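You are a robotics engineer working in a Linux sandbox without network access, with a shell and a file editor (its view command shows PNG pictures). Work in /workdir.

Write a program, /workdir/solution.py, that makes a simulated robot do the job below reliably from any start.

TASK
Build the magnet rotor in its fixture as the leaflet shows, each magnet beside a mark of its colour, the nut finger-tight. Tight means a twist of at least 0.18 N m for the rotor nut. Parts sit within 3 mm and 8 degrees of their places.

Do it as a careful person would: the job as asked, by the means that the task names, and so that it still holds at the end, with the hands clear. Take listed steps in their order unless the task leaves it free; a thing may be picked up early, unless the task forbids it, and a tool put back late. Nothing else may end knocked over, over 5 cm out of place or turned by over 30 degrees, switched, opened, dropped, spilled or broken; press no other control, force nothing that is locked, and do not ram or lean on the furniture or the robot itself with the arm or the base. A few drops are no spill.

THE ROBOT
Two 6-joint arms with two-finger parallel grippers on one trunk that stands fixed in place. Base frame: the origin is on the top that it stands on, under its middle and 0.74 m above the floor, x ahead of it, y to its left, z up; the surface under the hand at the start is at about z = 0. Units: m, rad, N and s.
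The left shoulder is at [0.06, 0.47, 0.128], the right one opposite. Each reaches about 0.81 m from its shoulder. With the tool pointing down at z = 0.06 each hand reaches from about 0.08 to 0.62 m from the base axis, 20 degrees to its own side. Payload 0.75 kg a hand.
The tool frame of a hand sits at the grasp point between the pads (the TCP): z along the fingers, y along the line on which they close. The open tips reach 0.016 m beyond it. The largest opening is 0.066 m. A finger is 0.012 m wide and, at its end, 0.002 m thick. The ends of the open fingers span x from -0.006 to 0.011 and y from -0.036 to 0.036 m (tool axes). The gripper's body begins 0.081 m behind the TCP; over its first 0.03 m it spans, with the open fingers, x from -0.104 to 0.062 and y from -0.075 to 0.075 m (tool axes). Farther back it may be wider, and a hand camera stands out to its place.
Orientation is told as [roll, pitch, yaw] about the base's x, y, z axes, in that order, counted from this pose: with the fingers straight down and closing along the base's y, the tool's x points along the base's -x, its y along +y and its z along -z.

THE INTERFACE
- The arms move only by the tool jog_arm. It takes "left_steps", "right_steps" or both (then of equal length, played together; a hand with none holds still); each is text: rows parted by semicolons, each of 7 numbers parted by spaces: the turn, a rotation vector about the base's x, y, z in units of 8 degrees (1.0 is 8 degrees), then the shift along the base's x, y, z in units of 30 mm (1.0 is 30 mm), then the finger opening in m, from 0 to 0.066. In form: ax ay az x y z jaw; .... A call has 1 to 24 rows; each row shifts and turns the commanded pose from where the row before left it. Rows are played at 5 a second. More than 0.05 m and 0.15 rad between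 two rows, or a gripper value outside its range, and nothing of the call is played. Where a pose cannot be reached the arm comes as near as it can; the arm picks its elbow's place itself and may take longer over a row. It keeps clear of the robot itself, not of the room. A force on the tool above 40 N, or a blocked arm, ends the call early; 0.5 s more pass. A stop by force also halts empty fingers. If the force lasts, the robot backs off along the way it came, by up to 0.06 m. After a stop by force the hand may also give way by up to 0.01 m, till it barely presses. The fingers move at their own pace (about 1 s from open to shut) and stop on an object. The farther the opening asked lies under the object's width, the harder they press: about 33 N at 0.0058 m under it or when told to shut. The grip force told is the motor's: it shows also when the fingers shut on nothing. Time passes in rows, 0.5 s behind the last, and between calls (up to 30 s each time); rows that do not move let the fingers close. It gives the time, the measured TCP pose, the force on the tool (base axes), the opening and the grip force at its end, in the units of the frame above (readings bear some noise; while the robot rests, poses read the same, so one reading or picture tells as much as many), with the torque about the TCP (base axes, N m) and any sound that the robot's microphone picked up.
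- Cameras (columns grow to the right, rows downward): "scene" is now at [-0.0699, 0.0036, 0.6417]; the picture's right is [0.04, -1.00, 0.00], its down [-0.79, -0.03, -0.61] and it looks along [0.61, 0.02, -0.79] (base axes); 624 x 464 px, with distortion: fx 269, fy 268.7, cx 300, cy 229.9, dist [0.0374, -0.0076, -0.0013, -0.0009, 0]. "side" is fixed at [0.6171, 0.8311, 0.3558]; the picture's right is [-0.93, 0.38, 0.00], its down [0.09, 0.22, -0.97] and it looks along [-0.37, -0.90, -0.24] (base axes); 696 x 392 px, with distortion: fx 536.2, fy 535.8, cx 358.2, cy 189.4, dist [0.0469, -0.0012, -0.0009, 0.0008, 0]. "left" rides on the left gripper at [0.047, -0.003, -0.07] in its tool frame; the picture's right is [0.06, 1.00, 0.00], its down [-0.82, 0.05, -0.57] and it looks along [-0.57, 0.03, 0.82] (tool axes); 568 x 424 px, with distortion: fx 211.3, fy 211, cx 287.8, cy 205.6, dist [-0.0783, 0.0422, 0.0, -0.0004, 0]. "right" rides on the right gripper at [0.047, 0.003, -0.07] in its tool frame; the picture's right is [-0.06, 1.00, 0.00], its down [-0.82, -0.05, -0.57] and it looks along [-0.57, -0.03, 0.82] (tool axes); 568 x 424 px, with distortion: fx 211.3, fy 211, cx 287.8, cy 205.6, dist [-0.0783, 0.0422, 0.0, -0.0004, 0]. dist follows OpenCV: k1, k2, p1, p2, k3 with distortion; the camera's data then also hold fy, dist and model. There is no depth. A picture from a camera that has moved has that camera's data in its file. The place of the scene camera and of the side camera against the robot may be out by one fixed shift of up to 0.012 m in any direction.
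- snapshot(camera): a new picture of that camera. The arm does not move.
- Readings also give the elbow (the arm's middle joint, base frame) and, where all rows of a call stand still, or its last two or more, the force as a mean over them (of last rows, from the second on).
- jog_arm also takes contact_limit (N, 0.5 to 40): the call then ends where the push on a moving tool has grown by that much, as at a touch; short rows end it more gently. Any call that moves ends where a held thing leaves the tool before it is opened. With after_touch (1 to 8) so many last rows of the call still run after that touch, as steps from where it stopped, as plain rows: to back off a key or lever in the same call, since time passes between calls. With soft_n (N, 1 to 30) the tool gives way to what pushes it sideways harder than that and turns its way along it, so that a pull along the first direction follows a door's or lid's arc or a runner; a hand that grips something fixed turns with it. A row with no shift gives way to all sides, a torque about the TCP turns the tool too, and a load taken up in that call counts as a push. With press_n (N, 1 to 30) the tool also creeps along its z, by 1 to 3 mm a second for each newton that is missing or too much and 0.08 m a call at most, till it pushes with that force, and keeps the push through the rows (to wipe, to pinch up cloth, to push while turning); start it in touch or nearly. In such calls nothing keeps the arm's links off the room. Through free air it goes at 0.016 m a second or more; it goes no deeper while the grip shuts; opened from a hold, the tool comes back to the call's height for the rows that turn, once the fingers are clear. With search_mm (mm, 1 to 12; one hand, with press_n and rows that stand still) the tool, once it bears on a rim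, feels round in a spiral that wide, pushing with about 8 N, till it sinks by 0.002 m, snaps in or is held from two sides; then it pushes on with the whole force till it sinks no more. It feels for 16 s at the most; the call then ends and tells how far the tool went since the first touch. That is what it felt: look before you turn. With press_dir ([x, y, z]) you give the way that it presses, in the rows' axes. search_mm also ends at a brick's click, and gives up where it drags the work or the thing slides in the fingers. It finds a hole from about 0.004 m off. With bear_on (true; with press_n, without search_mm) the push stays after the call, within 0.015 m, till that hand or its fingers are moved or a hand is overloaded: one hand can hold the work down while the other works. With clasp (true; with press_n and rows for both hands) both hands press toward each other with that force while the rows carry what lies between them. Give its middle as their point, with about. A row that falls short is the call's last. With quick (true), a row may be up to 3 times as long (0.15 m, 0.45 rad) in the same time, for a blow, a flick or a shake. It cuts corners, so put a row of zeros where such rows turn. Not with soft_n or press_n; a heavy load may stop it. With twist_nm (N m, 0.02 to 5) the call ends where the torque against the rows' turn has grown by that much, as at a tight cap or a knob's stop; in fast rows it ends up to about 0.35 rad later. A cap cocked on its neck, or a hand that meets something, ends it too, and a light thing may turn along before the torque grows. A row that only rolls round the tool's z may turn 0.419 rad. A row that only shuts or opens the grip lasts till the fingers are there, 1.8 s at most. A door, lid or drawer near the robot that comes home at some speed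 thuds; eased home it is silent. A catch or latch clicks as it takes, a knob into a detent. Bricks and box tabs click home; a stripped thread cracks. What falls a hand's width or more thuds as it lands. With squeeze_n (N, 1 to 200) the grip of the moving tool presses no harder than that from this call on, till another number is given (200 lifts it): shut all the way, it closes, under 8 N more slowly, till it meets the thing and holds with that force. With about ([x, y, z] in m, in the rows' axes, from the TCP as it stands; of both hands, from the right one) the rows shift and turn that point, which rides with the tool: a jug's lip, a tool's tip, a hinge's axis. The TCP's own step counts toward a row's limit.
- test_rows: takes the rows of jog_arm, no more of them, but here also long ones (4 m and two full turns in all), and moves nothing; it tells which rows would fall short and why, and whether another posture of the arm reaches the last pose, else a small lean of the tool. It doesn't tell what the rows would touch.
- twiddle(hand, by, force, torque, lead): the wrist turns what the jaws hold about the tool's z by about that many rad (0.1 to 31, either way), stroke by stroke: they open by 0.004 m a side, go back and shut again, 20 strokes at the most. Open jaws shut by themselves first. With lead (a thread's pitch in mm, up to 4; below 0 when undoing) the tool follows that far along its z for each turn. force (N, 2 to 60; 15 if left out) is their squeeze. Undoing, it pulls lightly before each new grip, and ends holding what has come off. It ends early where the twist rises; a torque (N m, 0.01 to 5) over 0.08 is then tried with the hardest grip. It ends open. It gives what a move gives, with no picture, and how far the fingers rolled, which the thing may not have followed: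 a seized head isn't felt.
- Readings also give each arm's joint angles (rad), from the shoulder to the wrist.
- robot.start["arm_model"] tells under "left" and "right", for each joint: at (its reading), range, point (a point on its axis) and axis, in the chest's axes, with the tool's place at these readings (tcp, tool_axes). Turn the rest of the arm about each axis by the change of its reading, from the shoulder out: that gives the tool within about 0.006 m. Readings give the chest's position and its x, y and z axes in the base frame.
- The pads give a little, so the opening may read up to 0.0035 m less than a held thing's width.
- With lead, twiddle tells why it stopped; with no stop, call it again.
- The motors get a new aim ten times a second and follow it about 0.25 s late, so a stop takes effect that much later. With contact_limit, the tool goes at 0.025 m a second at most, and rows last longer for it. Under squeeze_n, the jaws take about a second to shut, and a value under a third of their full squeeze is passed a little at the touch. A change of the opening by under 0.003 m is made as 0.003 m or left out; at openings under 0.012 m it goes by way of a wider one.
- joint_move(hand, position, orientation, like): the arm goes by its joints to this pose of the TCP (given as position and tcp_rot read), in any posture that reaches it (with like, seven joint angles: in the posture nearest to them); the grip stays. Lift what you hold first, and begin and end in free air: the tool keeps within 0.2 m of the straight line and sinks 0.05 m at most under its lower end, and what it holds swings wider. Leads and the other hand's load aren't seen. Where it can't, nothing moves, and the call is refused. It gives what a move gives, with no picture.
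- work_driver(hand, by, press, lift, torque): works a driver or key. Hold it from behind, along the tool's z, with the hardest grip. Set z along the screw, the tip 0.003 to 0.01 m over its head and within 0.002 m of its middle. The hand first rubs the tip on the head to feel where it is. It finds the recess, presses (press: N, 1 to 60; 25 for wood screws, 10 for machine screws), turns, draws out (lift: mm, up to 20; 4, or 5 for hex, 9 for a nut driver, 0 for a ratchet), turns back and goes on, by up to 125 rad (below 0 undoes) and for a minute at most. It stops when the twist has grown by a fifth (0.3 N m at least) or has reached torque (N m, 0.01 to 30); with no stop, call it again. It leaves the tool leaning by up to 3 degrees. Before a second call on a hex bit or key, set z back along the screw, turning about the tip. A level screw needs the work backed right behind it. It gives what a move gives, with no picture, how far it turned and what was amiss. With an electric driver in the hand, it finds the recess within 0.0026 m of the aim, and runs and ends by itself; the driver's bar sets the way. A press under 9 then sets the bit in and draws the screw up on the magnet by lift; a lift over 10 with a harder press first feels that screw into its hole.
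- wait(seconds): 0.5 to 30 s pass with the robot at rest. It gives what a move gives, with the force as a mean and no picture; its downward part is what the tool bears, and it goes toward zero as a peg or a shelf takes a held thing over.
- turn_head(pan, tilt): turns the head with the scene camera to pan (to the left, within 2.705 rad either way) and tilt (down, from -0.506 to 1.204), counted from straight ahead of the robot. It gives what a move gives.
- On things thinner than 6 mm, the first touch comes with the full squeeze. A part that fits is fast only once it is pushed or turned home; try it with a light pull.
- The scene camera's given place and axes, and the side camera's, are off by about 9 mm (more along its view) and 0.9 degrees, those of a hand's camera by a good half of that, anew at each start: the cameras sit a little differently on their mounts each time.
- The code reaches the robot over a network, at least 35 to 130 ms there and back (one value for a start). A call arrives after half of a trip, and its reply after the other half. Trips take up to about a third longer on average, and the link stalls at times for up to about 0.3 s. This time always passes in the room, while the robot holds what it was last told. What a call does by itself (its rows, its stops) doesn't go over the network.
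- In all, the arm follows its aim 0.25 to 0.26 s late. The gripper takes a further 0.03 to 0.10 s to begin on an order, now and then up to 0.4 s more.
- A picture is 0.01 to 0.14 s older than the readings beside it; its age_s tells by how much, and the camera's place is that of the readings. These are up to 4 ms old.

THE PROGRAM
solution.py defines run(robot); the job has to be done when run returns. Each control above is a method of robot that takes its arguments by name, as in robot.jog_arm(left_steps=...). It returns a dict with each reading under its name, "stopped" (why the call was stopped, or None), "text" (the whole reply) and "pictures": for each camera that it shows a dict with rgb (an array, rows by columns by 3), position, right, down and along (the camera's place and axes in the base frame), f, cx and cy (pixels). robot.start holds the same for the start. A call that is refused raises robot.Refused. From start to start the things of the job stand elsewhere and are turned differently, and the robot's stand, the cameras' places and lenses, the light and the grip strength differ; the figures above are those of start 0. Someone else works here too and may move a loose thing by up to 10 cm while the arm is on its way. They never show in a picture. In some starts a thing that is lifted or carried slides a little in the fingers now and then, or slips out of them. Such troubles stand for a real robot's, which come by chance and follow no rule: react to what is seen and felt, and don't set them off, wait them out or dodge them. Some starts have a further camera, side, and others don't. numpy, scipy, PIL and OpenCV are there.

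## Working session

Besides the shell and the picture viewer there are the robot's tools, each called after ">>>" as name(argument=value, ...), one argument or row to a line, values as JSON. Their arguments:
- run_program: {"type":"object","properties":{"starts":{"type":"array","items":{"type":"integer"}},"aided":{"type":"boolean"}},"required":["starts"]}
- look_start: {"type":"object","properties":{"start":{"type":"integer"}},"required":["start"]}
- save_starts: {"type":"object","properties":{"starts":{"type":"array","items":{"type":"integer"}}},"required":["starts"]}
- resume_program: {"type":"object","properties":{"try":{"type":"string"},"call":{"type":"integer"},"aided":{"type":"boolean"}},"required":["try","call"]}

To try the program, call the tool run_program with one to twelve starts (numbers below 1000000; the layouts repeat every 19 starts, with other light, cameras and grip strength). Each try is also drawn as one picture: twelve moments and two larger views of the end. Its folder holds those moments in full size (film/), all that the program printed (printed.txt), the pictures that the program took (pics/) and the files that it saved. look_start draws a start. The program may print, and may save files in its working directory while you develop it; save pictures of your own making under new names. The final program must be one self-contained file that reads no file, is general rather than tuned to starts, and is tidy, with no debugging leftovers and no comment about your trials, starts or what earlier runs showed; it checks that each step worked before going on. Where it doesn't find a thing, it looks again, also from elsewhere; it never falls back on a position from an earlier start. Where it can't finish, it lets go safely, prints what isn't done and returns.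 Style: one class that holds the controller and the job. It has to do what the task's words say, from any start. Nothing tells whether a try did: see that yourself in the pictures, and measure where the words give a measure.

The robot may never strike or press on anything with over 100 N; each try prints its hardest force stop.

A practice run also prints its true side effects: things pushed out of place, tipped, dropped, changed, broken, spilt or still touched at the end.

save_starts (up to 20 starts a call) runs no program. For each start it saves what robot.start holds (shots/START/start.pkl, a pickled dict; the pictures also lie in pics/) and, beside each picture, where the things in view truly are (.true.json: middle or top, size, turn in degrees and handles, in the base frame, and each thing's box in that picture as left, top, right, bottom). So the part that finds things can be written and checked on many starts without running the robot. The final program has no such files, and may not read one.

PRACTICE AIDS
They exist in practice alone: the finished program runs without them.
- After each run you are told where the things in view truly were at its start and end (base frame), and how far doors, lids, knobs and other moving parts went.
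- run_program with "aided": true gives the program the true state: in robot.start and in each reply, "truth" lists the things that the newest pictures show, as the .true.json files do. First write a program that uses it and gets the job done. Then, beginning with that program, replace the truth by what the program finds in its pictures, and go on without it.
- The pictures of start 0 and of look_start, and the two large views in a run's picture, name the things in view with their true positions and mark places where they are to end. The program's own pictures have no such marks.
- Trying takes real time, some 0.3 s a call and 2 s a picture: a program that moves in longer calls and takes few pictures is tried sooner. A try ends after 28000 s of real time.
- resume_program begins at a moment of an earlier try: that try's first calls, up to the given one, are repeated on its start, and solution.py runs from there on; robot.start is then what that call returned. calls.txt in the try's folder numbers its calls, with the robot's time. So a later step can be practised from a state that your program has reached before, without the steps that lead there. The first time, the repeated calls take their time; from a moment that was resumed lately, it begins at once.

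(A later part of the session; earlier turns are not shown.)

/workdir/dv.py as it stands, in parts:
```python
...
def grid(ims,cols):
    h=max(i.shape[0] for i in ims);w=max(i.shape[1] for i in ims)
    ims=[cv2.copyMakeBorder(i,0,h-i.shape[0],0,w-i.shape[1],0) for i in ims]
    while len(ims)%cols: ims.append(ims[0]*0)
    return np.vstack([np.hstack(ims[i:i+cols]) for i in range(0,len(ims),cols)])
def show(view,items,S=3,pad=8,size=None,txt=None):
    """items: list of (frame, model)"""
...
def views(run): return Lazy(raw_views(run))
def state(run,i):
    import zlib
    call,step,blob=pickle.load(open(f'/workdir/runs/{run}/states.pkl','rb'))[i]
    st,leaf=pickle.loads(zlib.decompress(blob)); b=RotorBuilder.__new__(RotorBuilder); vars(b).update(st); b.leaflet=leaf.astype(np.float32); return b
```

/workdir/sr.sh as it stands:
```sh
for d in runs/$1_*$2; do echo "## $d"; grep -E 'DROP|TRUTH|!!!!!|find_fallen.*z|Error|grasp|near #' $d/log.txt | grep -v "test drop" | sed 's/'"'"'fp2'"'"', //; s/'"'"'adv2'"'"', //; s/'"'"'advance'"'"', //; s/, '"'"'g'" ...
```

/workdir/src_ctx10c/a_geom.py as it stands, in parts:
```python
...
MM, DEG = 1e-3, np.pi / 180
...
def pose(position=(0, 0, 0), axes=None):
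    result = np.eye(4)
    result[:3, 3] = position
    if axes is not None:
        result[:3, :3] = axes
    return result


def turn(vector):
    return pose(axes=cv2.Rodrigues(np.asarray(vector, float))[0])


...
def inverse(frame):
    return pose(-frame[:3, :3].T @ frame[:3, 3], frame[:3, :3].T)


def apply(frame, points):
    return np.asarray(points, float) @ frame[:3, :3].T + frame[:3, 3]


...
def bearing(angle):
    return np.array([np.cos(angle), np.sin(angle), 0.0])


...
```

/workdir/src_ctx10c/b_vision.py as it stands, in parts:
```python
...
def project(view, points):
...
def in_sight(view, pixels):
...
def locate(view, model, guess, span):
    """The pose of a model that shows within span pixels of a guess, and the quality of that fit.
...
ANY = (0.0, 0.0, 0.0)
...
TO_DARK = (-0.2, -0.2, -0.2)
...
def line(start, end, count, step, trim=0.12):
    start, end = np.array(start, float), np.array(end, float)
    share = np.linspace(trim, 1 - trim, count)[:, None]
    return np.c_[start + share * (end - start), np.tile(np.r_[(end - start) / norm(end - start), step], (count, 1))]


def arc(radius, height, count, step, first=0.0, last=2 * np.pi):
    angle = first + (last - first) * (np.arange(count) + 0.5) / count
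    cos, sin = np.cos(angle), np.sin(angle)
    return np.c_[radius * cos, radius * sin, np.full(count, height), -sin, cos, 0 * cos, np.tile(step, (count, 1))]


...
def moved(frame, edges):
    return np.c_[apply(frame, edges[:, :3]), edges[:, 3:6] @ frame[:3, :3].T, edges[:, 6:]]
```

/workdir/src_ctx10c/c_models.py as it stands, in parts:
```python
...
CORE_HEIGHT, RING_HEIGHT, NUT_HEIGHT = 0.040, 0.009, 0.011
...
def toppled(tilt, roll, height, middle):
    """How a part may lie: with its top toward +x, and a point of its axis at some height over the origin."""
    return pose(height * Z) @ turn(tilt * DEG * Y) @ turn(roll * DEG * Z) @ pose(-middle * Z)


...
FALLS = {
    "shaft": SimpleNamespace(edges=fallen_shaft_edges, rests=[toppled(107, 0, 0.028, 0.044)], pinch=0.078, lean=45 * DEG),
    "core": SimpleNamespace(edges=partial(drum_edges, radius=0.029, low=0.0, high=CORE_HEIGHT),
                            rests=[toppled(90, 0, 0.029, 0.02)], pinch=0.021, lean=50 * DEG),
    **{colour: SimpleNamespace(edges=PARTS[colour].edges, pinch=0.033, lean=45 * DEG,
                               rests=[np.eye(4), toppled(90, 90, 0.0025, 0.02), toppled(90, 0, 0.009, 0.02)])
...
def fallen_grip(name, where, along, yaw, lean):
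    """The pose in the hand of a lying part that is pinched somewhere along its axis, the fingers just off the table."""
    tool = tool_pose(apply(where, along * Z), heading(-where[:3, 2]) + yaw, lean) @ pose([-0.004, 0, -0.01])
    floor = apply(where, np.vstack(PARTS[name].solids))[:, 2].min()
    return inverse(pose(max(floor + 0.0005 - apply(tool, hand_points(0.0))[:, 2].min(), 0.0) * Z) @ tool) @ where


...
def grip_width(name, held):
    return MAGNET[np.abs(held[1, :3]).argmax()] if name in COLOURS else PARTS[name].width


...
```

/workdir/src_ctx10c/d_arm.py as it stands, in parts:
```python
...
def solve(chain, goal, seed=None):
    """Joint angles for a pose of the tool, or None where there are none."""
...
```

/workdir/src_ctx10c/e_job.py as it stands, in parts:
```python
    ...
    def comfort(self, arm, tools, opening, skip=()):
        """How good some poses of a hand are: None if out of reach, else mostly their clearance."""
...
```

```bash
cd /workdir && grep -n -A12 "find_fallen #151" runs/054_start123/log.txt | cut -c1-330; echo; grep -A14 "find_fallen #73" runs/054_start122/log.txt | cut -c1-300; echo;  sh sr.sh 054 122 6000 | sed -n 4p | cut -c900-3000; cat dv.py | head -60
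```

```text
292:1060 find_fallen #151 blue [ 385. -167.  -15.] z[0.79 0.61 0.04] y[-0.02 -0.03  1.  ]
293-1088 near #152 q1.00 [-3.4  1.8  9.3] [-1.6  1.4 -1.9] z[-0.81 -0.58  0.  ] floor -6.9 lean 0 j[ 0.76  0.41  1.56 -0.02  1.17  0.07]
294-1089 near #153 q1.00 [ 0.3 -0.   0.3] [-0.   0.  -0.2] z[-0.81 -0.58  0.  ] floor -6.6 lean 0 j[ 0.77  0.43  1.57 -0.02  1.14  0.11]
295-1097 sink None (-1.0,0.7,40.0|4) (-2.6,0.4,34.7|4) (-1.7,1.0,29.4|3) (-0.9,1.1,25.6|4) (0.7,0.5,22.0|3) (0.9,0.6,18.7|5) (0.3,-0.3,15.2|5) (-0.8,-1.4,10.3|4) (-0.7,-1.5,6.2|3) F3 e1.61
296-1099 sink None (-0.7,-1.5,6.2|3) (-0.7,-1.6,5.2|6) (-0.5,-1.6,5.2|9) F16 e1.61
297-!!!!! the fingers did not close on the blue ['fp2', 'advance', 'fetch', 'pick_loose', 'rs2', 'rescue', 'g', 'grasp']
298-===== blue 0 [16]
299-1111 survey fixture[320   0] tray[ 284 -211] stand[312 174] ring[262 280] nut[308 -82] blue[ 372 -160]
300-1111 plan_pick blue right direct=True lean 0
301-1118 sight #154 r magnet_edgesblue q0.72 [-0.4 -1.3  0.7] [-3.5  1.6 -0.6]
302-1118 find_fallen #155 blue [ 382. -163.  -13.] z[0.81 0.59 0.  ] y[-0. -0.  1.]
303-1143 near #156 q1.00 [-2.1 -0.9  8.6] [-0.2  0.2  0.2] z[-0.81 -0.59  0.  ] floor -7.0 lean 0 j[ 0.77  0.42  1.55 -0.02  1.18  0.1 ]
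304-1144 near #157 q1.00 [ 0.3 -0.   0.4] [-0.   0.  -0.4] z[-0.81 -0.58  0.  ] floor -6.6 lean 0 j[ 0.77  0.43  1.58 -0.02  1.14  0.1 ]

643 find_fallen #73 red [242. -64. -12.] z[-0.63  0.78  0.01] y[ 0.01 -0.01  1.  ]
670 travel miss [ 3.4 -4.7  2. ]
672 near #74 q0.98 [-4.8  2.6  9.2] [-0.7 -0.5 -2.9] z[-0.59  0.81 -0.  ] floor -5.1 lean 45 j[ 1.41  0.37  1.85 -1.11  0.38  1.39]
674 near #75 q0.97 [-0.6 -0.   0.5] [ 0.1  0.1 -0.6] z[-0.58  0.81  0.  ] floor -4.6 lean 45 j[ 1.4   0.37  1.89 -1.16  0.31  1.42]
684 sink None (0.8,0.2,40.0|3) (1.5,0.3,36.1|4) (0.6,-0.9,32.6|4) (0.8,0.4,28.7|4) (1.1,0.6,25.8|4) (1.3,0.3,22.1|4) (1.4,-0.1,18.1|4) (0.1,-0.9,13.9|4) (0.1,0.2,10.8|4) (0.1,-0.3,7.6|4) F4 e1.91
690 sink None (0.1,-0.3,7.6|4) (-0.2,-0.7,5.0|4) (-0.2,-0.9,3.6|3) (-0.3,-0.4,2.7|4) (-0.4,-0.2,1.5|6) (-0.5,-0.3,1.5|7) (-0.4,-1.3,1.6|11) F14 e1.92
691 grasp w16.8
693 held #76 red q0.08 w16.8 [0. 0. 0.] [0. 0. 0.]
700 held #77 red q0.00 w16.8 [0. 0. 0.] [0. 0. 0.]
703 held #78 red q0.00 w16.8 [0. 0. 0.] [0. 0. 0.]
715 sink red (0.1,1.2,10.2|3) (0.2,1.4,8.2|3) (0.1,0.7,6.5|3) (0.1,0.5,4.4|3) (0.1,0.5,2.2|4) (-0.0,0.4,-0.1|4) (-0.9,0.3,-1.7|4) (-0.8,0.3,-3.4|3) (-0.7,0.3,-3.5|7) (-0.7,0.3,-3.5|8) (-0.4,-0.1,-3.6|9) F15 e1.27
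   TRUTH held; believed z [-0.008  0.     1.   ] [([231, 41, 20], -144.0, 4), ([299, -160, 26], -90.0, 0), ([299, -204, 26], -90.0, 0)]
   TRUTH released [([250, 54, 3], -144.0, 90), ([299, -160, 26], -90.0, 0), ([299, -204, 26], -90.0, 0)]
722 put_down {'ring': array([144., 148.]), 'nut': array([ 420., -178.]), 'red': array([240.,  40.])}
722 plan_pick red left direct=True lean 0

escue, grasp];find_fallen #73 red [242. -64. -12.] z[-0.63 0.78 0.01] y[ 0.01 -0.01 1. ];#74 q0.98 floor -5.1 lean 45;#75 q0.97 floor -4.6 lean 45;grasp w16.8;held; believed z [-0.008 0. 1. ] [([231, 41, 20], -144.0, 4), ];released [([250, 54, 3], -144.0, 90), ];find_fallen #80 red [227. 50. -13.] z[0.84 0.55 0.02] y[-0.02 -0. 1. ];#81 q0.95 floor -5.1 lean 45;#82 q0.97 floor -3.7 lean 45;grasp w16.8;held; believed z [-0.003 -0. 1. ] [([233, 37, 20], 156.0, 175), ];released [([212, 47, 3], -24.0, 90), ];find_fallen #87 red [220. 39. -17.] z[-0.9 0.44 0.01] y[ 0.01 -0.01 1. ];#88 q0.73 floor -5.3 lean 0;#89 q0.75 floor -5.1 lean 0;grasp w38.4;held; believed z [-0.821 -0.571 -0.005] [([234, 38, 3], 33.0, 90), ];released [([232, 41, 3], 38.0, 90), ];#93 q0.97 floor -6.8 lean 45;#94 q0.98 floor -3.8 lean 45;grasp w16.8;held; believed z [-0.004 0.007 1. ] [([234, 37, 20], -25.0, 4), ];released [([255, 28, 3], 155.0, 90), ];find_fallen #99 red [266. 18. -12.] z[-0.89 0.46 0.01] y[ 0.01 -0. 1. ];#100 q1.00 floor -4.6 lean 45;#101 q0.97 floor -6.0 lean 45;grasp w16.8;held; believed z [-0.006 0.003 1. ] [([230, 39, 20], 33.0, 178), ];released [];!!!!! the red cannot be held so that it can be mounted [fetch];!!!!! the left arm row 6: the held thing left the tool [fetch, pick_loose, lift];find_fallen #110 red [223. 50. -16.] z[-0.62 0.78 0. ] y[-0.78 -0.62 -0.1 ];#111 q0.87 floor -23.6 lean 0;#112 q0.92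 floor -21.5 lean 0;!!!!! the fingers did not close on the red [fetch, pick_loose, rs2, rescue, grasp];find_fallen #114 red [216. 51. -0.] z[-0.63 0.78 0. ] y[-0.78 -0.63 0.04];#115 q0.95 floor -8.9 lean 0;#116 q0.98 floor -5.8 lean 0;grasp w3.8;held; believed z [-0.893 0.45 -0.006] [([234, 39, 9], -116.0, 90), ];released [([233, 40, 9], -116.0, 90), ];#120 q0.90 floor -5.0 lean 45;#121 q0.90 floor -4.9 lean 45;grasp w3.8;held; believed z [-0.004 -0.007 1. ] [([231, 40, 20], 136.0, 2), ];released [([232, 40, 20], 136.0, 0), ]
# dev helpers on top of the program's sources
import glob,pickle
exec(compile(''.join(open(_f).read() for _f in sorted(glob.glob('/workdir/src/[a-z]_*.py'))),'src','exec'))
np.set_printoptions(suppress=True,linewidth=200)
def load(run): return pickle.load(open(f'/workdir/runs/{run}/log.pkl','rb'))
def fmt(M): v=gap(np.eye(4),M); return f'{np.round(v[:3]*1e3,2)} {np.round(v[3:]/DEG,2)}'
def grid(ims,cols):
    h=max(i.shape[0] for i in ims);w=max(i.shape[1] for i in ims)
    ims=[cv2.copyMakeBorder(i,0,h-i.shape[0],0,w-i.shape[1],0) for i in ims]
    while len(ims)%cols: ims.append(ims[0]*0)
    return np.vstack([np.hstack(ims[i:i+cols]) for i in range(0,len(ims),cols)])
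def show(view,items,S=3,pad=8,size=None,txt=None):
    """items: list of (frame, model)"""
    im=cv2.resize(view.image[...,::-1].clip(0,255).astype(np.uint8),None,fx=S,fy=S,interpolation=cv2.INTER_CUBIC); U=[]
    for k,(fr,model) in enumerate(items):
        E=model(apply(inverse(fr),view.pose[:3,3])); u=project(view,apply(fr,E[:,:3])); ok=in_sight(view,u); U.append(u[ok] if ok.any() else u)
        for p in u[ok]: cv2.circle(im,tuple(np.round(((p+.5)*S-.5)*16).astype(int)),14,[(255,0,255),(255,255,0),(0,255,255)][k%3],-1,cv2.LINE_AA,4)
    if pad is not None:
        U=np.vstack(U); lo=(np.clip(U.min(0)-pad,0,400)*S).astype(int); hi=(np.maximum(U.max(0)+pad,lo/S+20)*S).astype(int); im=im[lo[1]:hi[1],lo[0]:hi[0]]
    if size: im=cv2.resize(im,None,fx=size/max(im.shape[:2]),fy=size/max(im.shape[:2]),interpolation=cv2.INTER_AREA)
    im=np.ascontiguousarray(im)
    if txt: cv2.putText(im,txt,(2,13),0,.45,(255,255,255),1)
    return im
def bundle(views,model,par,free,reaches=(3,2,1.5,1.5),doubt=None):
    """views: [view,frame]; model(par,eye)"""
    n0=len(free)
    for reach in reaches:
        obs=[]
        for v,fr in views:
            eye=apply(inverse(fr),v.pose[:3,3]); obs.append((eye,*trace(v,fr,model(par,eye),reach)))
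        def f(j,xp,xv):
            p=dict(par); p.update({k:par[k]+xp[i] for i,k in enumerate(free)}); eye,q,n,ok,_=obs[j]
            return ((project(views[j][0],apply(views[j][1]@twist(xv),model(p,eye)[ok,:3]))-q[ok])*n[ok]).sum(1)
        x=np.zeros(n0+6*len(views)); Js=[]
        for j in range(len(views)):
            r=f(j,x[:n0],np.zeros(6)); Js.append((r,np.array([(f(j,u[:n0]*1e-6,u[n0:]*1e-6)-r)/1e-6 for u in np.eye(n0+6)]).T,np.r_[np.arange(n0),n0+6*j+np.arange(6)]))
        for it in range(8):
            H=np.diag(np.r_[np.full(n0,1e3),np.tile(np.array(doubt if doubt is not None else [1]*6,float)**-2,len(views))]); g=H@x; R=[]
            for r,J,ix in Js:
                r=r+J@x[ix]; w=1/(1+(r/(reach/4))**2); H[np.ix_(ix,ix)]+=J.T@(J*w[:,None]); g[ix]+=J.T@(w*r); R.append(r)
            x-=np.linalg.solve(H,g)
        for i,k in enumerate(free): par[k]+=x[i]
        for j,v in enumerate(views): v[1]=v[1]@twist(x[n0+6*j:][:6])
    print('med',np.median(np.abs(np.concatenate(R))).round(3),{k:round(float(par[k])*1e3,2) for k in par})
def rectify(view,frame,half,res):
    g=[np.arange(-h,h+res/2,res) for h in half]; A,B=np.meshgrid(-g[0],-g[1],indexing='ij')
    return np.ascontiguousarray(sample(view.image,project(view,apply(frame,np.stack([A,B,0*A],-1))))[...,::-1].clip(0,255).astype(np.uint8))
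def plot(series,title='',size=(420,230)):
    w,h=size; im=np.full((h,w,3),255,np.uint8); S=[np.asarray(s,float) for s in series]
    lo=min(s.min() for s in S); hi=max(s.max() for s in S)+1e-9
    st=10**np.floor(np.log10((hi-lo)/2)); st*=[1,2,5][int((hi-lo)/st>6)+int((hi-lo)/st>12)]
    Yp=lambda v:(h-8-(v-lo)/(hi-lo)*(h-24))
    for g in np.arange(np.ceil(lo/st)*st,hi,st): cv2.line(im,(0,int(Yp(g))),(w,int(Yp(g))),(220,220,220)); cv2.putText(im,f'{g:.3g}',(0,int(Yp(g))),0,.35,(0,0,0))
    for s,c in zip(S,[(0,0,0),(0,0,255),(255,0,0),(0,160,0)]):
        p=np.c_[30+np.arange(len(s))*(w-34)/max(len(s)-1,1),Yp(s)].astype(np.int32); cv2.polylines(im,[p],False,c)
        for q in p: cv2.circle(im,tuple(q),2,c,-1)
    cv2.putText(im,title,(40,12),0,.45,(0,0,0)); return im
def raw_views(run):
    import os
    d=glob.glob(f'/workdir/runs/{run}'+'*'*(run[-1]!='/'))[0]
```

```bash
cd /workdir && sed -n 60,90p dv.py; grep -n "=====" runs/054_start120/log.txt | head -5;  grep -n "=====" runs/054_start121/log.txt | head -5; cat > t63.py <<'EOF'
from dv import *
import sys
run,si,vi=sys.argv[1],int(sys.argv[2]),int(sys.argv[3])
b=state(run,si); V=views(run); tag,view,fr=V[vi]; where=fr[0]; name=tag.split()[1]
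print(tag,{k:np.round(v[:2]*1e3) for k,v in b.places.items()})
fall=FALLS[name]
for arm in b.arms:
  print(arm.side,arm.knows_fixture)
  for way in [(fall.pinch, 0.0, fall.lean), (fall.pinch, 0.0, 0.0), (fall.pinch, np.pi, 0.0)]:
    held=fallen_grip(name,where,*way); tools=[pose(h*Z)@where@inverse(held) for h in (0.003,.06,.11)]
    J=[solve(arm.chain,t) for t in tools]
    print(way,[None if j is None else np.round(j,2).tolist() for j in J][::2],b.comfort(arm,tools,grip_width(name,held)+.012,(name,)))
cv2.imwrite('v/a.png',show(view,[(where,fall.edges)],S=1.3,pad=None))
EOF
python t63.py 054_start120 3 23; cp v/a.png v/b.png; python t63.py 054_start121 2 16; python -c "
import cv2,numpy as np
cv2.imwrite('v/a.png',np.hstack([cv2.imread('v/b.png'),cv2.imread('v/a.png')]))"
```

```text
    d=glob.glob(f'/workdir/runs/{run}'+'*'*(run[-1]!='/'))[0]
    if os.path.exists(d+'/views.pkl'): yield from pickle.load(open(d+'/views.pkl','rb'))
    elif os.path.exists(d+'/views.pk2'):
        with open(d+'/views.pk2','rb') as f:
            while f.peek(1): yield pickle.load(f)
def mkview(d):
    v=SimpleNamespace(**d); v.image=balanced(v.image); v.light=v.image**GAMMA; return v
class Lazy(list):
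    def __getitem__(s,i):
        t,d,fr=list.__getitem__(s,i); return t,mkview(d),fr
    def __iter__(s): return (s[i] for i in range(len(s)))
def views(run): return Lazy(raw_views(run))
def state(run,i):
    import zlib
    call,step,blob=pickle.load(open(f'/workdir/runs/{run}/states.pkl','rb'))[i]
    st,leaf=pickle.loads(zlib.decompress(blob)); b=RotorBuilder.__new__(RotorBuilder); vars(b).update(st); b.leaflet=leaf.astype(np.float32); return b
3:===== shaft None [0]
32:===== shaft None [1]
41:===== shaft None [2]
47:===== shaft None [3]
54:===== shaft None [4]
3:===== shaft None [0]
30:===== shaft None [1]
36:===== shaft None [2]
42:===== shaft None [3]
48:===== shaft None [4]
fallen shaft {'fixture': array([324.,   0.]), 'tray': array([ 288., -220.]), 'stand': array([316., 178.]), 'core': array([436., -34.]), 'ring': array([372., 408.]), 'nut': array([ 500., -244.])}
right True
(0.078, 0.0, 0.7853981633974483) [None, None] None
(0.078, 0.0, 0.0) [None, None] None
(0.078, 3.141592653589793, 0.0) [None, None] None
left True
(0.078, 0.0, 0.7853981633974483) [None, None] None
(0.078, 0.0, 0.0) [None, None] None
(0.078, 3.141592653589793, 0.0) [None, None] None
fallen shaft {'fixture': array([198.,  60.]), 'tray': array([ 168., -156.]), 'stand': array([178., 232.]), 'core': array([342., 198.]), 'ring': array([326., -54.]), 'nut': array([ 260., -218.])}
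right False
(0.078, 0.0, 0.7853981633974483) [None, None] None
(0.078, 0.0, 0.0) [None, None] None
(0.078, 3.141592653589793, 0.0) [None, None] None
left True
(0.078, 0.0, 0.7853981633974483) [[0.77, 0.69, 1.42, -0.66, 1.51, 2.3], [0.77, 0.54, 1.3, -0.67, 1.72, 2.13]] (np.float64(-0.0240020751953125), np.float64(-0.11630686127300845))
(0.078, 0.0, 0.0) [[0.47, 0.43, 1.66, 0.0, 1.05, 1.79], [0.47, 0.3, 1.48, 0.0, 1.36, 1.79]] (np.float64(-0.02996826171875), np.float64(-0.13966204612876781))
(0.078, 3.141592653589793, 0.0) [[0.49, 0.44, 1.65, -0.0, 1.05, -1.33], [0.49, 0.31, 1.47, -0.0, 1.36, -1.33]] (np.float64(-0.026397705078125), np.float64(-0.12492419328945319))
```

View /workdir/v/a.png

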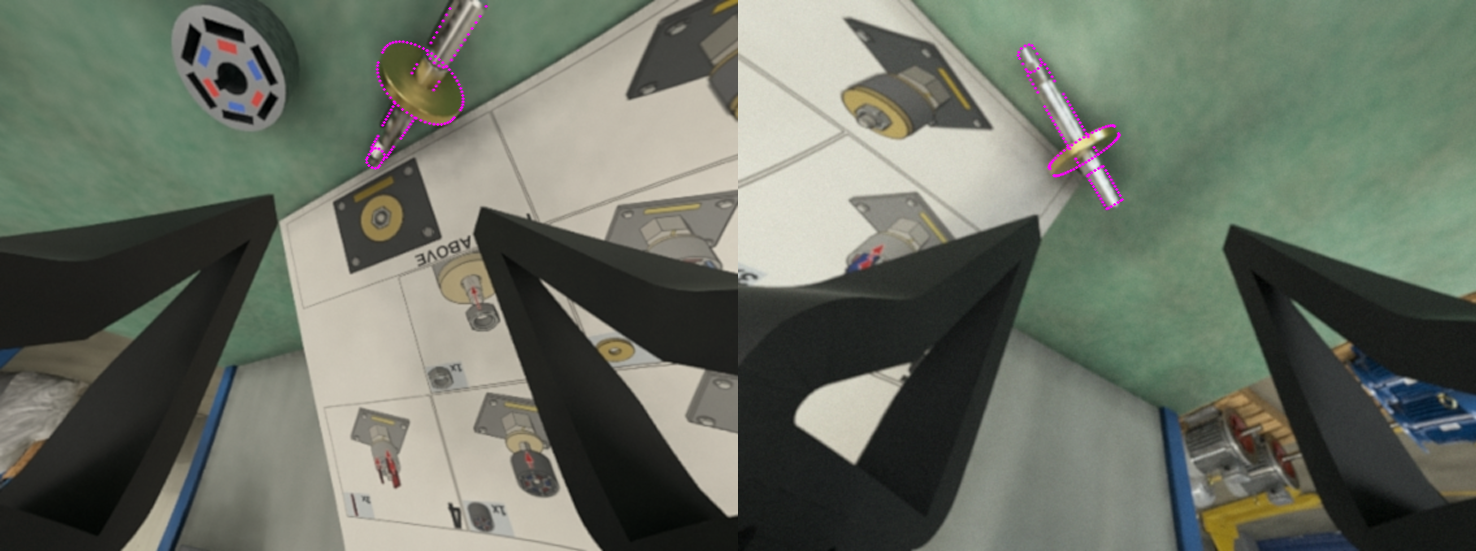

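```bash
cd /workdir && grep -A9 "DROP nut" runs/054_start122/log.txt | cut -c1-200;  grep -A22 "DROP core" runs/054_start125/log.txt | cut -c1-160; grep "nut_edges" runs/054_start122/log.txt | cut -c1-90 | head -8
```

```text
   DROP nut [ 348. -112.   72.]
   TRUTH dropped [([347, -26, 12], -40.0, 90)]
!!!!! test drop ['fp2', 'advance', 'fetch', 'g', 'put_down', 'tr2']
===== nut None [37]
2880 survey fixture[368  48] tray[ 334 -158] stand[358 220] nut[356 -20]
2880 plan_pick nut right direct=False lean 32
2890 travel miss [-1.8 -3.1  6.1]
2890 sight #292 r nut_edges q0.49 NONE [323.7   9.5 -11.4] [  3.5   6.  -14.5]
!!!!! the nut is not where it seemed to be ['fp2', 'advance', 'fetch', 'pick_loose']
===== nut None [38]
   DROP core [311.  -6.  78.]
   TRUTH dropped []
!!!!! test drop ['fp2', 'advance', 'fetch', 'g', 'put_down', 'tr2']
===== core None [4]
378 survey fixture[278 -50] tray[ 240 -258] stand[264 124] core[408 -46] ring[238  46] nut[ 438 -220]
378 plan_pick core right direct=True lean 0
387 sight #61 r core_edges q0.75 [ 0.7 -0.2  1.5] [ 0.   0.  -1.2]
387 plan_pick core right direct=True lean 0
393 sight #62 r core_edges q0.08 NONE [396.2 -38.3   1.9] [  -0.9    1.4 -152.9]
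!!!!! the core is no longer where it was ['fp2', 'advance', 'fetch', 'pick_loose']
===== core None [5]
407 survey fixture[278 -50] tray[ 240 -258] stand[264 124] core[390  26] ring[238  46] nut[ 438 -220]
407 plan_pick core left direct=False lean 17
418 sight #63 l core_edges q0.75 [0.2 0.7 0.2] [ 0.3 -0.1  0.3]
418 plan_pick core left direct=False lean 17
422 sight #64 l core_edges q0.75 [-0.4 -0.4 -0. ] [ 0.1 -0.   0.1]
424 sight #65 l core_edges q0.75 [-0.4 -0.3 -0. ] [-0.  -0.  -0.1]
430 sink None (0.7,-1.0,27.3|4) (1.0,-1.4,23.2|5) (0.6,-0.7,19.3|4) (0.1,0.0,13.6|4) (0.1,-0.1,11.2|4) (0.3,-0.1,7.4|4) F4 e1.46
434 sink None (0.3,-0.1,7.4|4) (-0.0,-0.2,5.4|4) (-0.1,0.2,3.9|4) (-0.1,0.1,2.1|4) (0.0,-0.1,0.2|4) F4 e1.47
437 held #66 core q0.74 w57.4 [0.8 0.6 0.3] [ 0.6 -0.3  0.1]
458 held #67 core q0.73 w57.4 [-0.1 -0.   0.1] [0.1 0.  0.2]
475 held #68 core q0.73 w57.4 [-0. -0. -0.] [0.  0.  0.1]
499 sink core (1.1,-1.2,8.9|-1) (0.4,-0.5,6.7|-0) (0.6,-0.6,5.2|-0) (0.1,-0.1,2.7|-1) (0.4,-0.0,0.8|-1) (0.4,-0.4,-0.2|1) (0.3,-0.9,-0.4|4) (0.3,-1.7,-0.4|6) (0
2843 sight #288 r nut_edges q0.62 [1.6 3.  0.1] [-0.2 -0.2 -0. ]
2850 sight #289 r nut_edges q0.71 [ 0.4 -2.1 -1. ] [ 0.  -0.2 -0. ]
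2851 sight #290 r nut_edges q0.71 [ 0.4 -1.2 -1.1] [-0.  -0.1 -0. ]
2890 sight #292 r nut_edges q0.49 NONE [323.7   9.5 -11.4] [  3.5   6.  -14.5]
2911 sight #293 l nut_edges q0.29 NONE [519.6 170.5   0.7] [  0.5   0.9 -17.2]
2932 sight #294 l nut_edges q0.30 NONE [511.8 131.9   2.8] [ -0.5   0.8 -17.2]
2953 sight #295 r nut_edges q0.40 NONE [ 611.8 -220.3    4.3] [ -0.1  -3.8 -17.2]
2975 sight #296 r nut_edges q0.33 NONE [ 595.6 -173.    -4.2] [ -0.1   0.2 -17.2]
```

View /workdir/runs/054_start124/film.png

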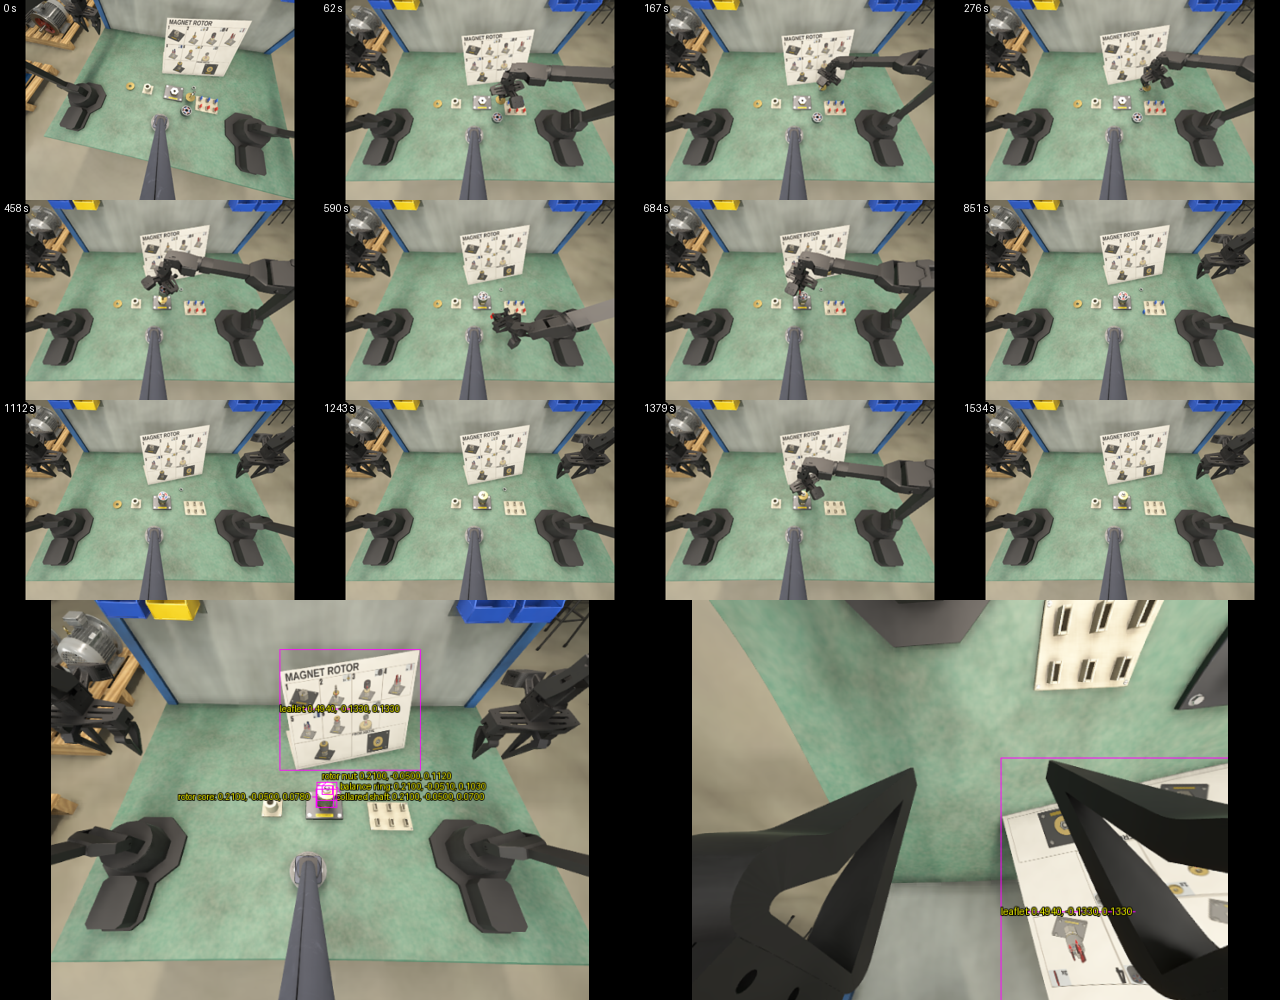

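```bash
cd /workdir && ls runs/054_start124/pics | grep scene.png | head -8; sed -n 26,48p runs/054_start124/log.txt | cut -c1-150; cat > /tmp/v.py <<'EOF'
from dv import *
import os
P=sorted([f for f in os.listdir('runs/054_start124/pics') if f.endswith('scene.png')],key=lambda f:int(f.split('_')[0]))[1:7]
ims=[]
for f in P:
    im=cv2.imread('runs/054_start124/pics/'+f)[40:260,230:480].copy(); cv2.putText(im,f,(2,12),0,.45,(0,0,255),1); ims.append(im)
V=views('054_start122'); W=views('054_start125')
t,v,fr=V[292]; a=show(v,[(fr[0],nut_edges)],S=4,pad=25,size=250)
t,v,fr=W[64]; b=show(v,[(fr[0],core_rims)],S=3,pad=8,size=250)
cv2.imwrite('v/a.png',grid(ims+[a,b],4))
EOF
PYTHONPATH=. python /tmp/v.py
```

```text
000_scene.png
007_scene.png
009_scene.png
072_scene.png
074_scene.png
090_scene.png
141_scene.png
146_scene.png
57 sink None (-0.3,0.6,3.6|6) (-0.0,0.4,1.4|5) (-0.5,-0.1,-0.7|5) F5 e1.98
60 held #16 shaft q0.82 w15.4 [ 0.2 -0.1  0. ] [0.2 0.1 0. ]
   DROP shaft [ 177. -117.   59.]
   TRUTH dropped [([329, -201, 30], 44.0, 114)]
!!!!! test drop ['fp2', 'advance', 'mount', 'tr2']
===== shaft None [1]
80 survey fixture[208 -46] tray[ 168 -254] stand[194 122] shaft[ 308 -186] core[  96 -130] ring[196 242]
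80 plan_pick shaft right direct=True lean 0
   jump [-0.  -0.2 -0.1 -2.3  0.1 -0. ] now [ 0.2  0.2 -0.2 -5.  -0.6  0.2] [216. -53.]
87 sight #17 r shaft_edges q0.54 [16.5 -5.5  0.1] [0.1 0.1 0.4]
94 sight #18 r shaft_edges q0.37 NONE [ 323.2 -195.6    0.1] [ 2.7 -2.4  0.1]
!!!!! the shaft is no longer where it was ['fp2', 'advance', 'fetch', 'pick_loose', 'g', 'find_key']
===== shaft None [2]
107 survey fixture[208 -46] tray[ 168 -254] stand[194 122] shaft[ 308 -186] core[  96 -130] ring[196 242]
107 plan_pick shaft right direct=True lean 0
114 sight #19 r shaft_edges q0.35 NONE [ 324.9 -198.1    4.1] [1.1 0.1 0. ]
114 find_fallen #20 shaft [ 304. -179.   51.] z[ 0.71 -0.6  -0.37] y[ 0.65  0.76 -0.  ]
151 near #21 q0.77 [-6.2  3.4 -3.9] [-0.4 -0.2 -0.4] z[ 0.7  -0.61 -0.37] floor -6.9 lean 0 j[ 0.69  0.17  1.81  0.09  1.17 -1.76]
152 near #22 q0.71 [-1.2  1.9 -0.7] [-0.7 -0.8 -0. ] z[ 0.71 -0.61 -0.35] floor -5.7 lean 0 j[ 0.71  0.2   1.87  0.09  1.08 -1.73]
161 sink None (1.1,-1.3,39.3|4) (0.7,-1.5,35.4|5) (0.5,-0.6,31.8|3) (0.5,-0.5,27.1|3) (0.1,-0.8,22.6|5) (0.1,-0.3,19.1|4) (-0.7,-0.7,14.7|4) (-0.7,0.3
165 sink None (-0.6,0.6,8.1|4) (-0.4,0.9,6.2|4) (-0.9,0.1,4.5|4) (-1.3,0.2,1.5|3) (-0.7,-0.1,0.6|5) (-0.8,-0.3,-0.7|3) F3 e1.92
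167 grasp w15.4
169 held #23 shaft q0.20 w15.4 [0. 0. 0.] [0. 0. 0.]Traceback (most recent call last):
  File "/tmp/v.py", line 1, in <module>
    from dv import *
  File "/workdir/dv.py", line 3, in <module>
    exec(compile(''.join(open(_f).read() for _f in sorted(glob.glob('/workdir/src/[a-z]_*.py'))),'src','exec'))
    ~~~~^^^^^^^^^^^^^^^^^^^^^^^^^^^^^^^^^^^^^^^^^^^^^^^^^^^^^^^^^^^^^^^^^^^^^^^^^^^^^^^^^^^^^^^^^^^^^^^^^^^^^^^
  File "src", line 6, in <module>
ModuleNotFoundError: No module named 'cv2'
```

View /workdir/v/a.png

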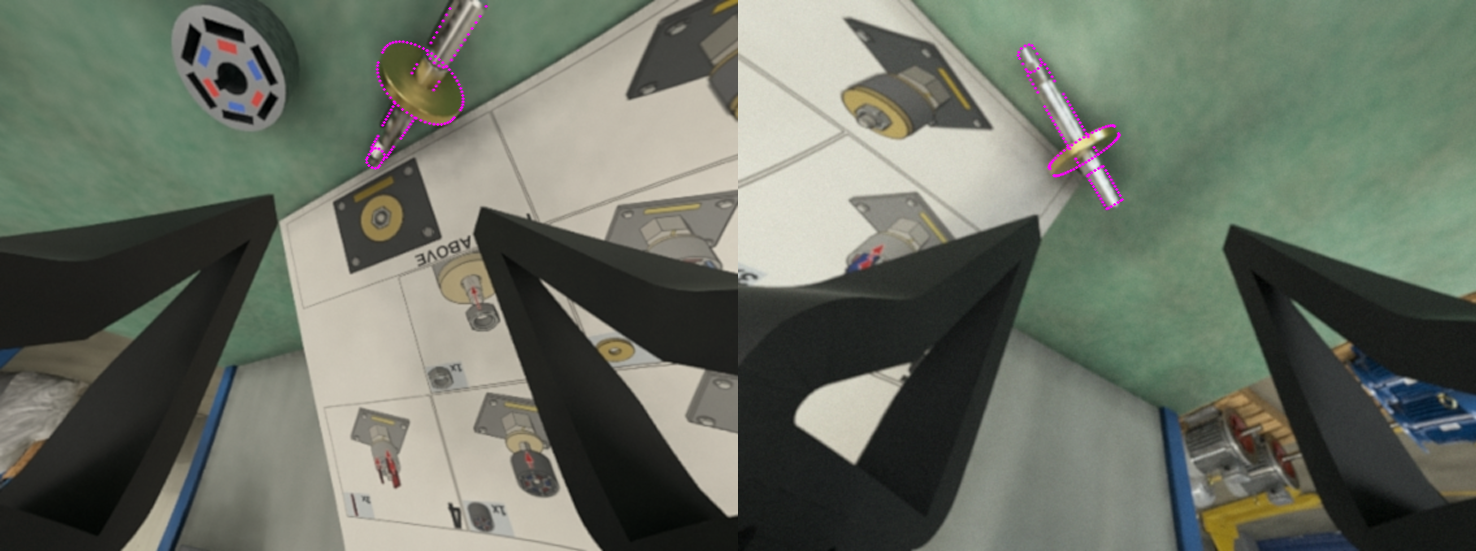

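```bash
cd /workdir && sed -i 's/\[1:7\]/[2:8]/' /tmp/v.py && cp /tmp/v.py t64.py && python t64.py
```

```text
(no output)
```

View /workdir/v/a.png

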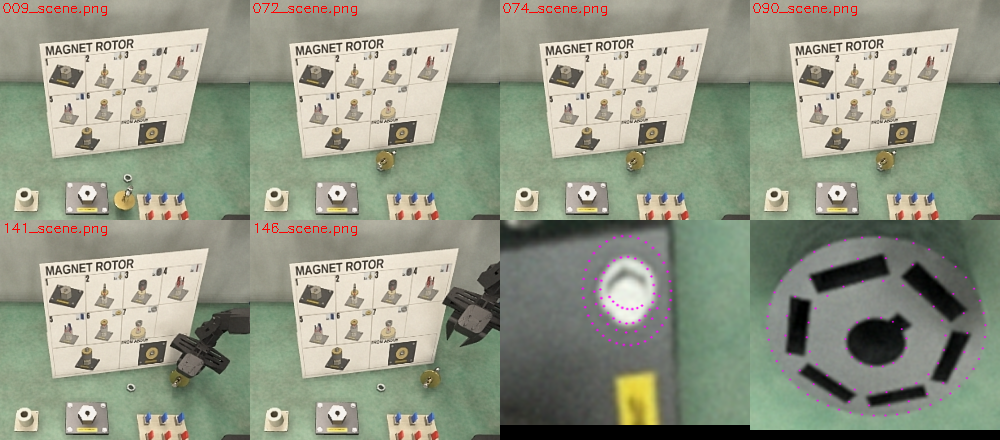

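```bash
cd /workdir && grep "nut_edges" runs/054_start122/log.txt | cut -c1-90 | tail -11; cat > t64.py <<'EOF'
from dv import *
V=views('054_start122'); ims=[]
for i in range(292,len(V)):
    t,v,fr=V[i]; p=project(v,np.array([[.347,-.026,.012]]))[0]
    if in_sight(v,p[None])[0] and apply(inverse(v.pose),[.347,-.026,.012])[2]<.26:
        im=show(v,[(pose([.347,-.026,0]),lambda e:arc(.045,.012,8,ANY))],S=4,pad=2,size=300,txt=str(i)); ims.append(im)
cv2.imwrite('v/a.png',grid(ims,4))
EOF
python t64.py
```

```text
3079 sight #300 r nut_edges q0.31 NONE [ -67.6 -127.2   12.1] [  3.5  -1.1 -17.3]
3096 sight #301 l nut_edges q0.39 NONE [326.2 193.9   2.4] [  2.8  -0.3 -17.2]
3121 sight #302 r nut_edges q0.36 NONE [ -39.  -161.6  -12.7] [ -0.2   0.2 -17.2]
3143 sight #303 l nut_edges q0.45 NONE [322.8  91.5  -9.4] [  1.5   6.8 -17.2]
3164 sight #304 r nut_edges q0.53 [ 30.7 -27.4 -18.8] [-1.9  0.4 -0. ]
3172 sight #305 r nut_edges q0.54 [3.4 2.8 1.9] [-4.4 -0.3  0. ]
3179 sight #306 r nut_edges q0.50 NONE [ 299.6 -114.3    2.9] [ -3.5  -1.6 -37.3]
3203 sight #307 r nut_edges q0.51 [29.8 -4.  16.2] [-1.9 -8.  -0. ]
3209 sight #308 r nut_edges q0.54 [54.2 18.8 -1.8] [  3.3 -10.7  -0.6]
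3215 sight #309 r nut_edges q0.49 NONE [ 356.9 -109.9  -26.7] [ -0.6  -0.7 -48.9]
3240 sight #310 r nut_edges q0.33 NONE [ -41.9 -124.7   -2.9] [  2.9  -1.3 -48.8]
```

View /workdir/v/a.png

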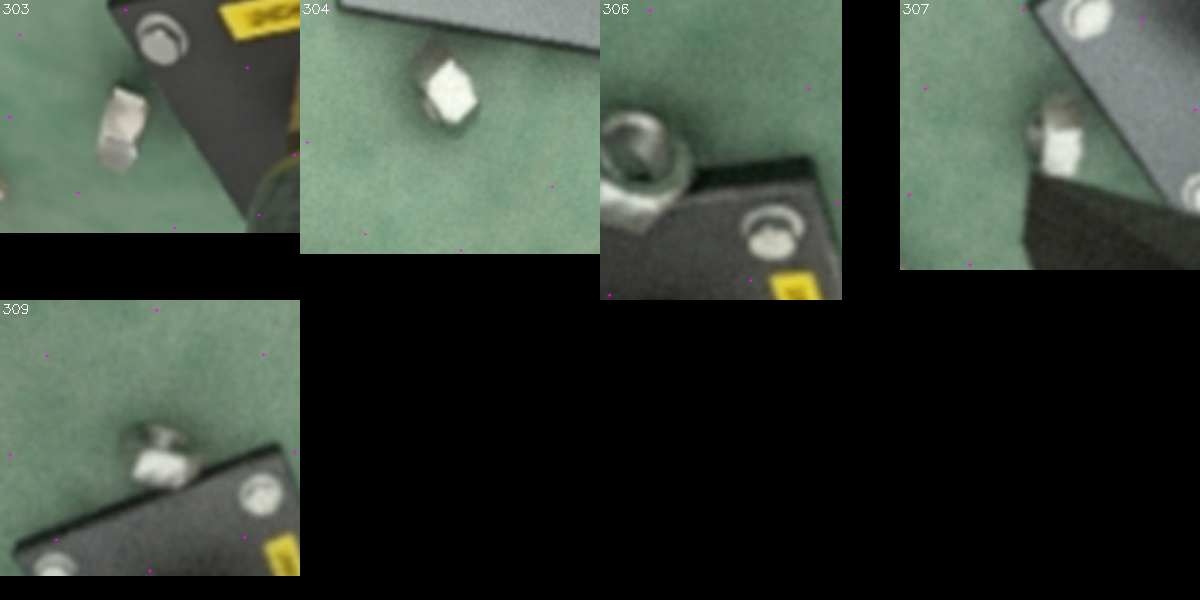

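```bash
cd /workdir && cat > t65.py <<'EOF'
from dv import *
import sys
def nut_on_flat_edges(eye):
    """Of a nut that stands on a flat, the opposite one, at -x, shows bright."""
    rim = MM * np.array([(-12, y, z) for y, z in ((-6.9, 1.6), (0, 0.4), (6.9, 1.6), (6.9, 9.4), (0, 10.6), (-6.9, 9.4))])
    edges = []
    for k in range(6):
        if eye @ bearing(k * np.pi / 3 + np.pi) > 0.012:
            flat = np.vstack([line(rim[i], rim[i - 1], 3 if k else 5, ANY if k else TO_DARK, 0.2) for i in range(6)])
            edges.append(moved(turn(k * np.pi / 3 * Z), flat))
    if not 0 < eye[2] < NUT_HEIGHT:
        edges.append(arc(0.008, NUT_HEIGHT * (eye[2] > 0), 12, ANY))
    return np.vstack(edges)
rest=toppled(90,0,.012,.0055)
def ff(v,place):
    fits=[locate(v,nut_on_flat_edges,pose(place)@turn(a*Z)@rest,45) for a in np.radians(range(0,180,15))]
    return sorted(fits,key=lambda f:-f[1])
if __name__=='__main__':
  V=views('054_start122'); ims=[]
  for i in (292,303,304,305,306,307,308,309,288,289):
    t,v,fr=V[i]; place=np.array([.35,-.03,0]) if i>290 else fr[0][:3,3]
    F=ff(v,place); s,q=F[0]; print(i,[round(f[1],2) for f in F[:4]],np.round(apply(s,.0055*Z)*1e3),np.round(s[:3,2],2))
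    ims.append(show(v,[(s,nut_on_flat_edges)],S=5,pad=10,size=240,txt=f'{i} {q:.2f}'))
  cv2.imwrite('v/a.png',grid(ims,5))
EOF
python t65.py
```

```text
292 [np.float64(0.63), np.float64(0.57), np.float64(0.56), np.float64(0.55)] [323.   6.  -8.] [-0.87  0.5   0.  ]
303 [np.float64(0.72), np.float64(0.67), np.float64(0.65), np.float64(0.63)] [331. -19. -22.] [0.01 1.   0.06]
304 [np.float64(0.72), np.float64(0.71), np.float64(0.58), np.float64(0.55)] [344. -24.  13.] [ 0.67  0.74 -0.04]
305 [np.float64(0.75), np.float64(0.7), np.float64(0.65), np.float64(0.64)] [349. -20.   2.] [-0.85  0.52  0.04]
306 [np.float64(0.74), np.float64(0.72), np.float64(0.67), np.float64(0.63)] [346. -28.  10.] [0.67 0.74 0.03]
307 [np.float64(0.68), np.float64(0.68), np.float64(0.65), np.float64(0.62)] [323.   9. -14.] [ 0.64  0.77 -0.01]
308 [np.float64(0.73), np.float64(0.72), np.float64(0.72), np.float64(0.71)] [317.   1.   3.] [-0.7   0.71 -0.05]
309 [np.float64(0.89), np.float64(0.73), np.float64(0.7), np.float64(0.69)] [319.  37.   9.] [1.   0.01 0.01]
288 [np.float64(0.48), np.float64(0.48), np.float64(0.44), np.float64(0.41)] [ 415. -177.    2.] [0.25 0.97 0.01]
289 [np.float64(0.46), np.float64(0.44), np.float64(0.42), np.float64(0.42)] [ 424. -175.   -4.] [-0.88  0.46  0.04]
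```

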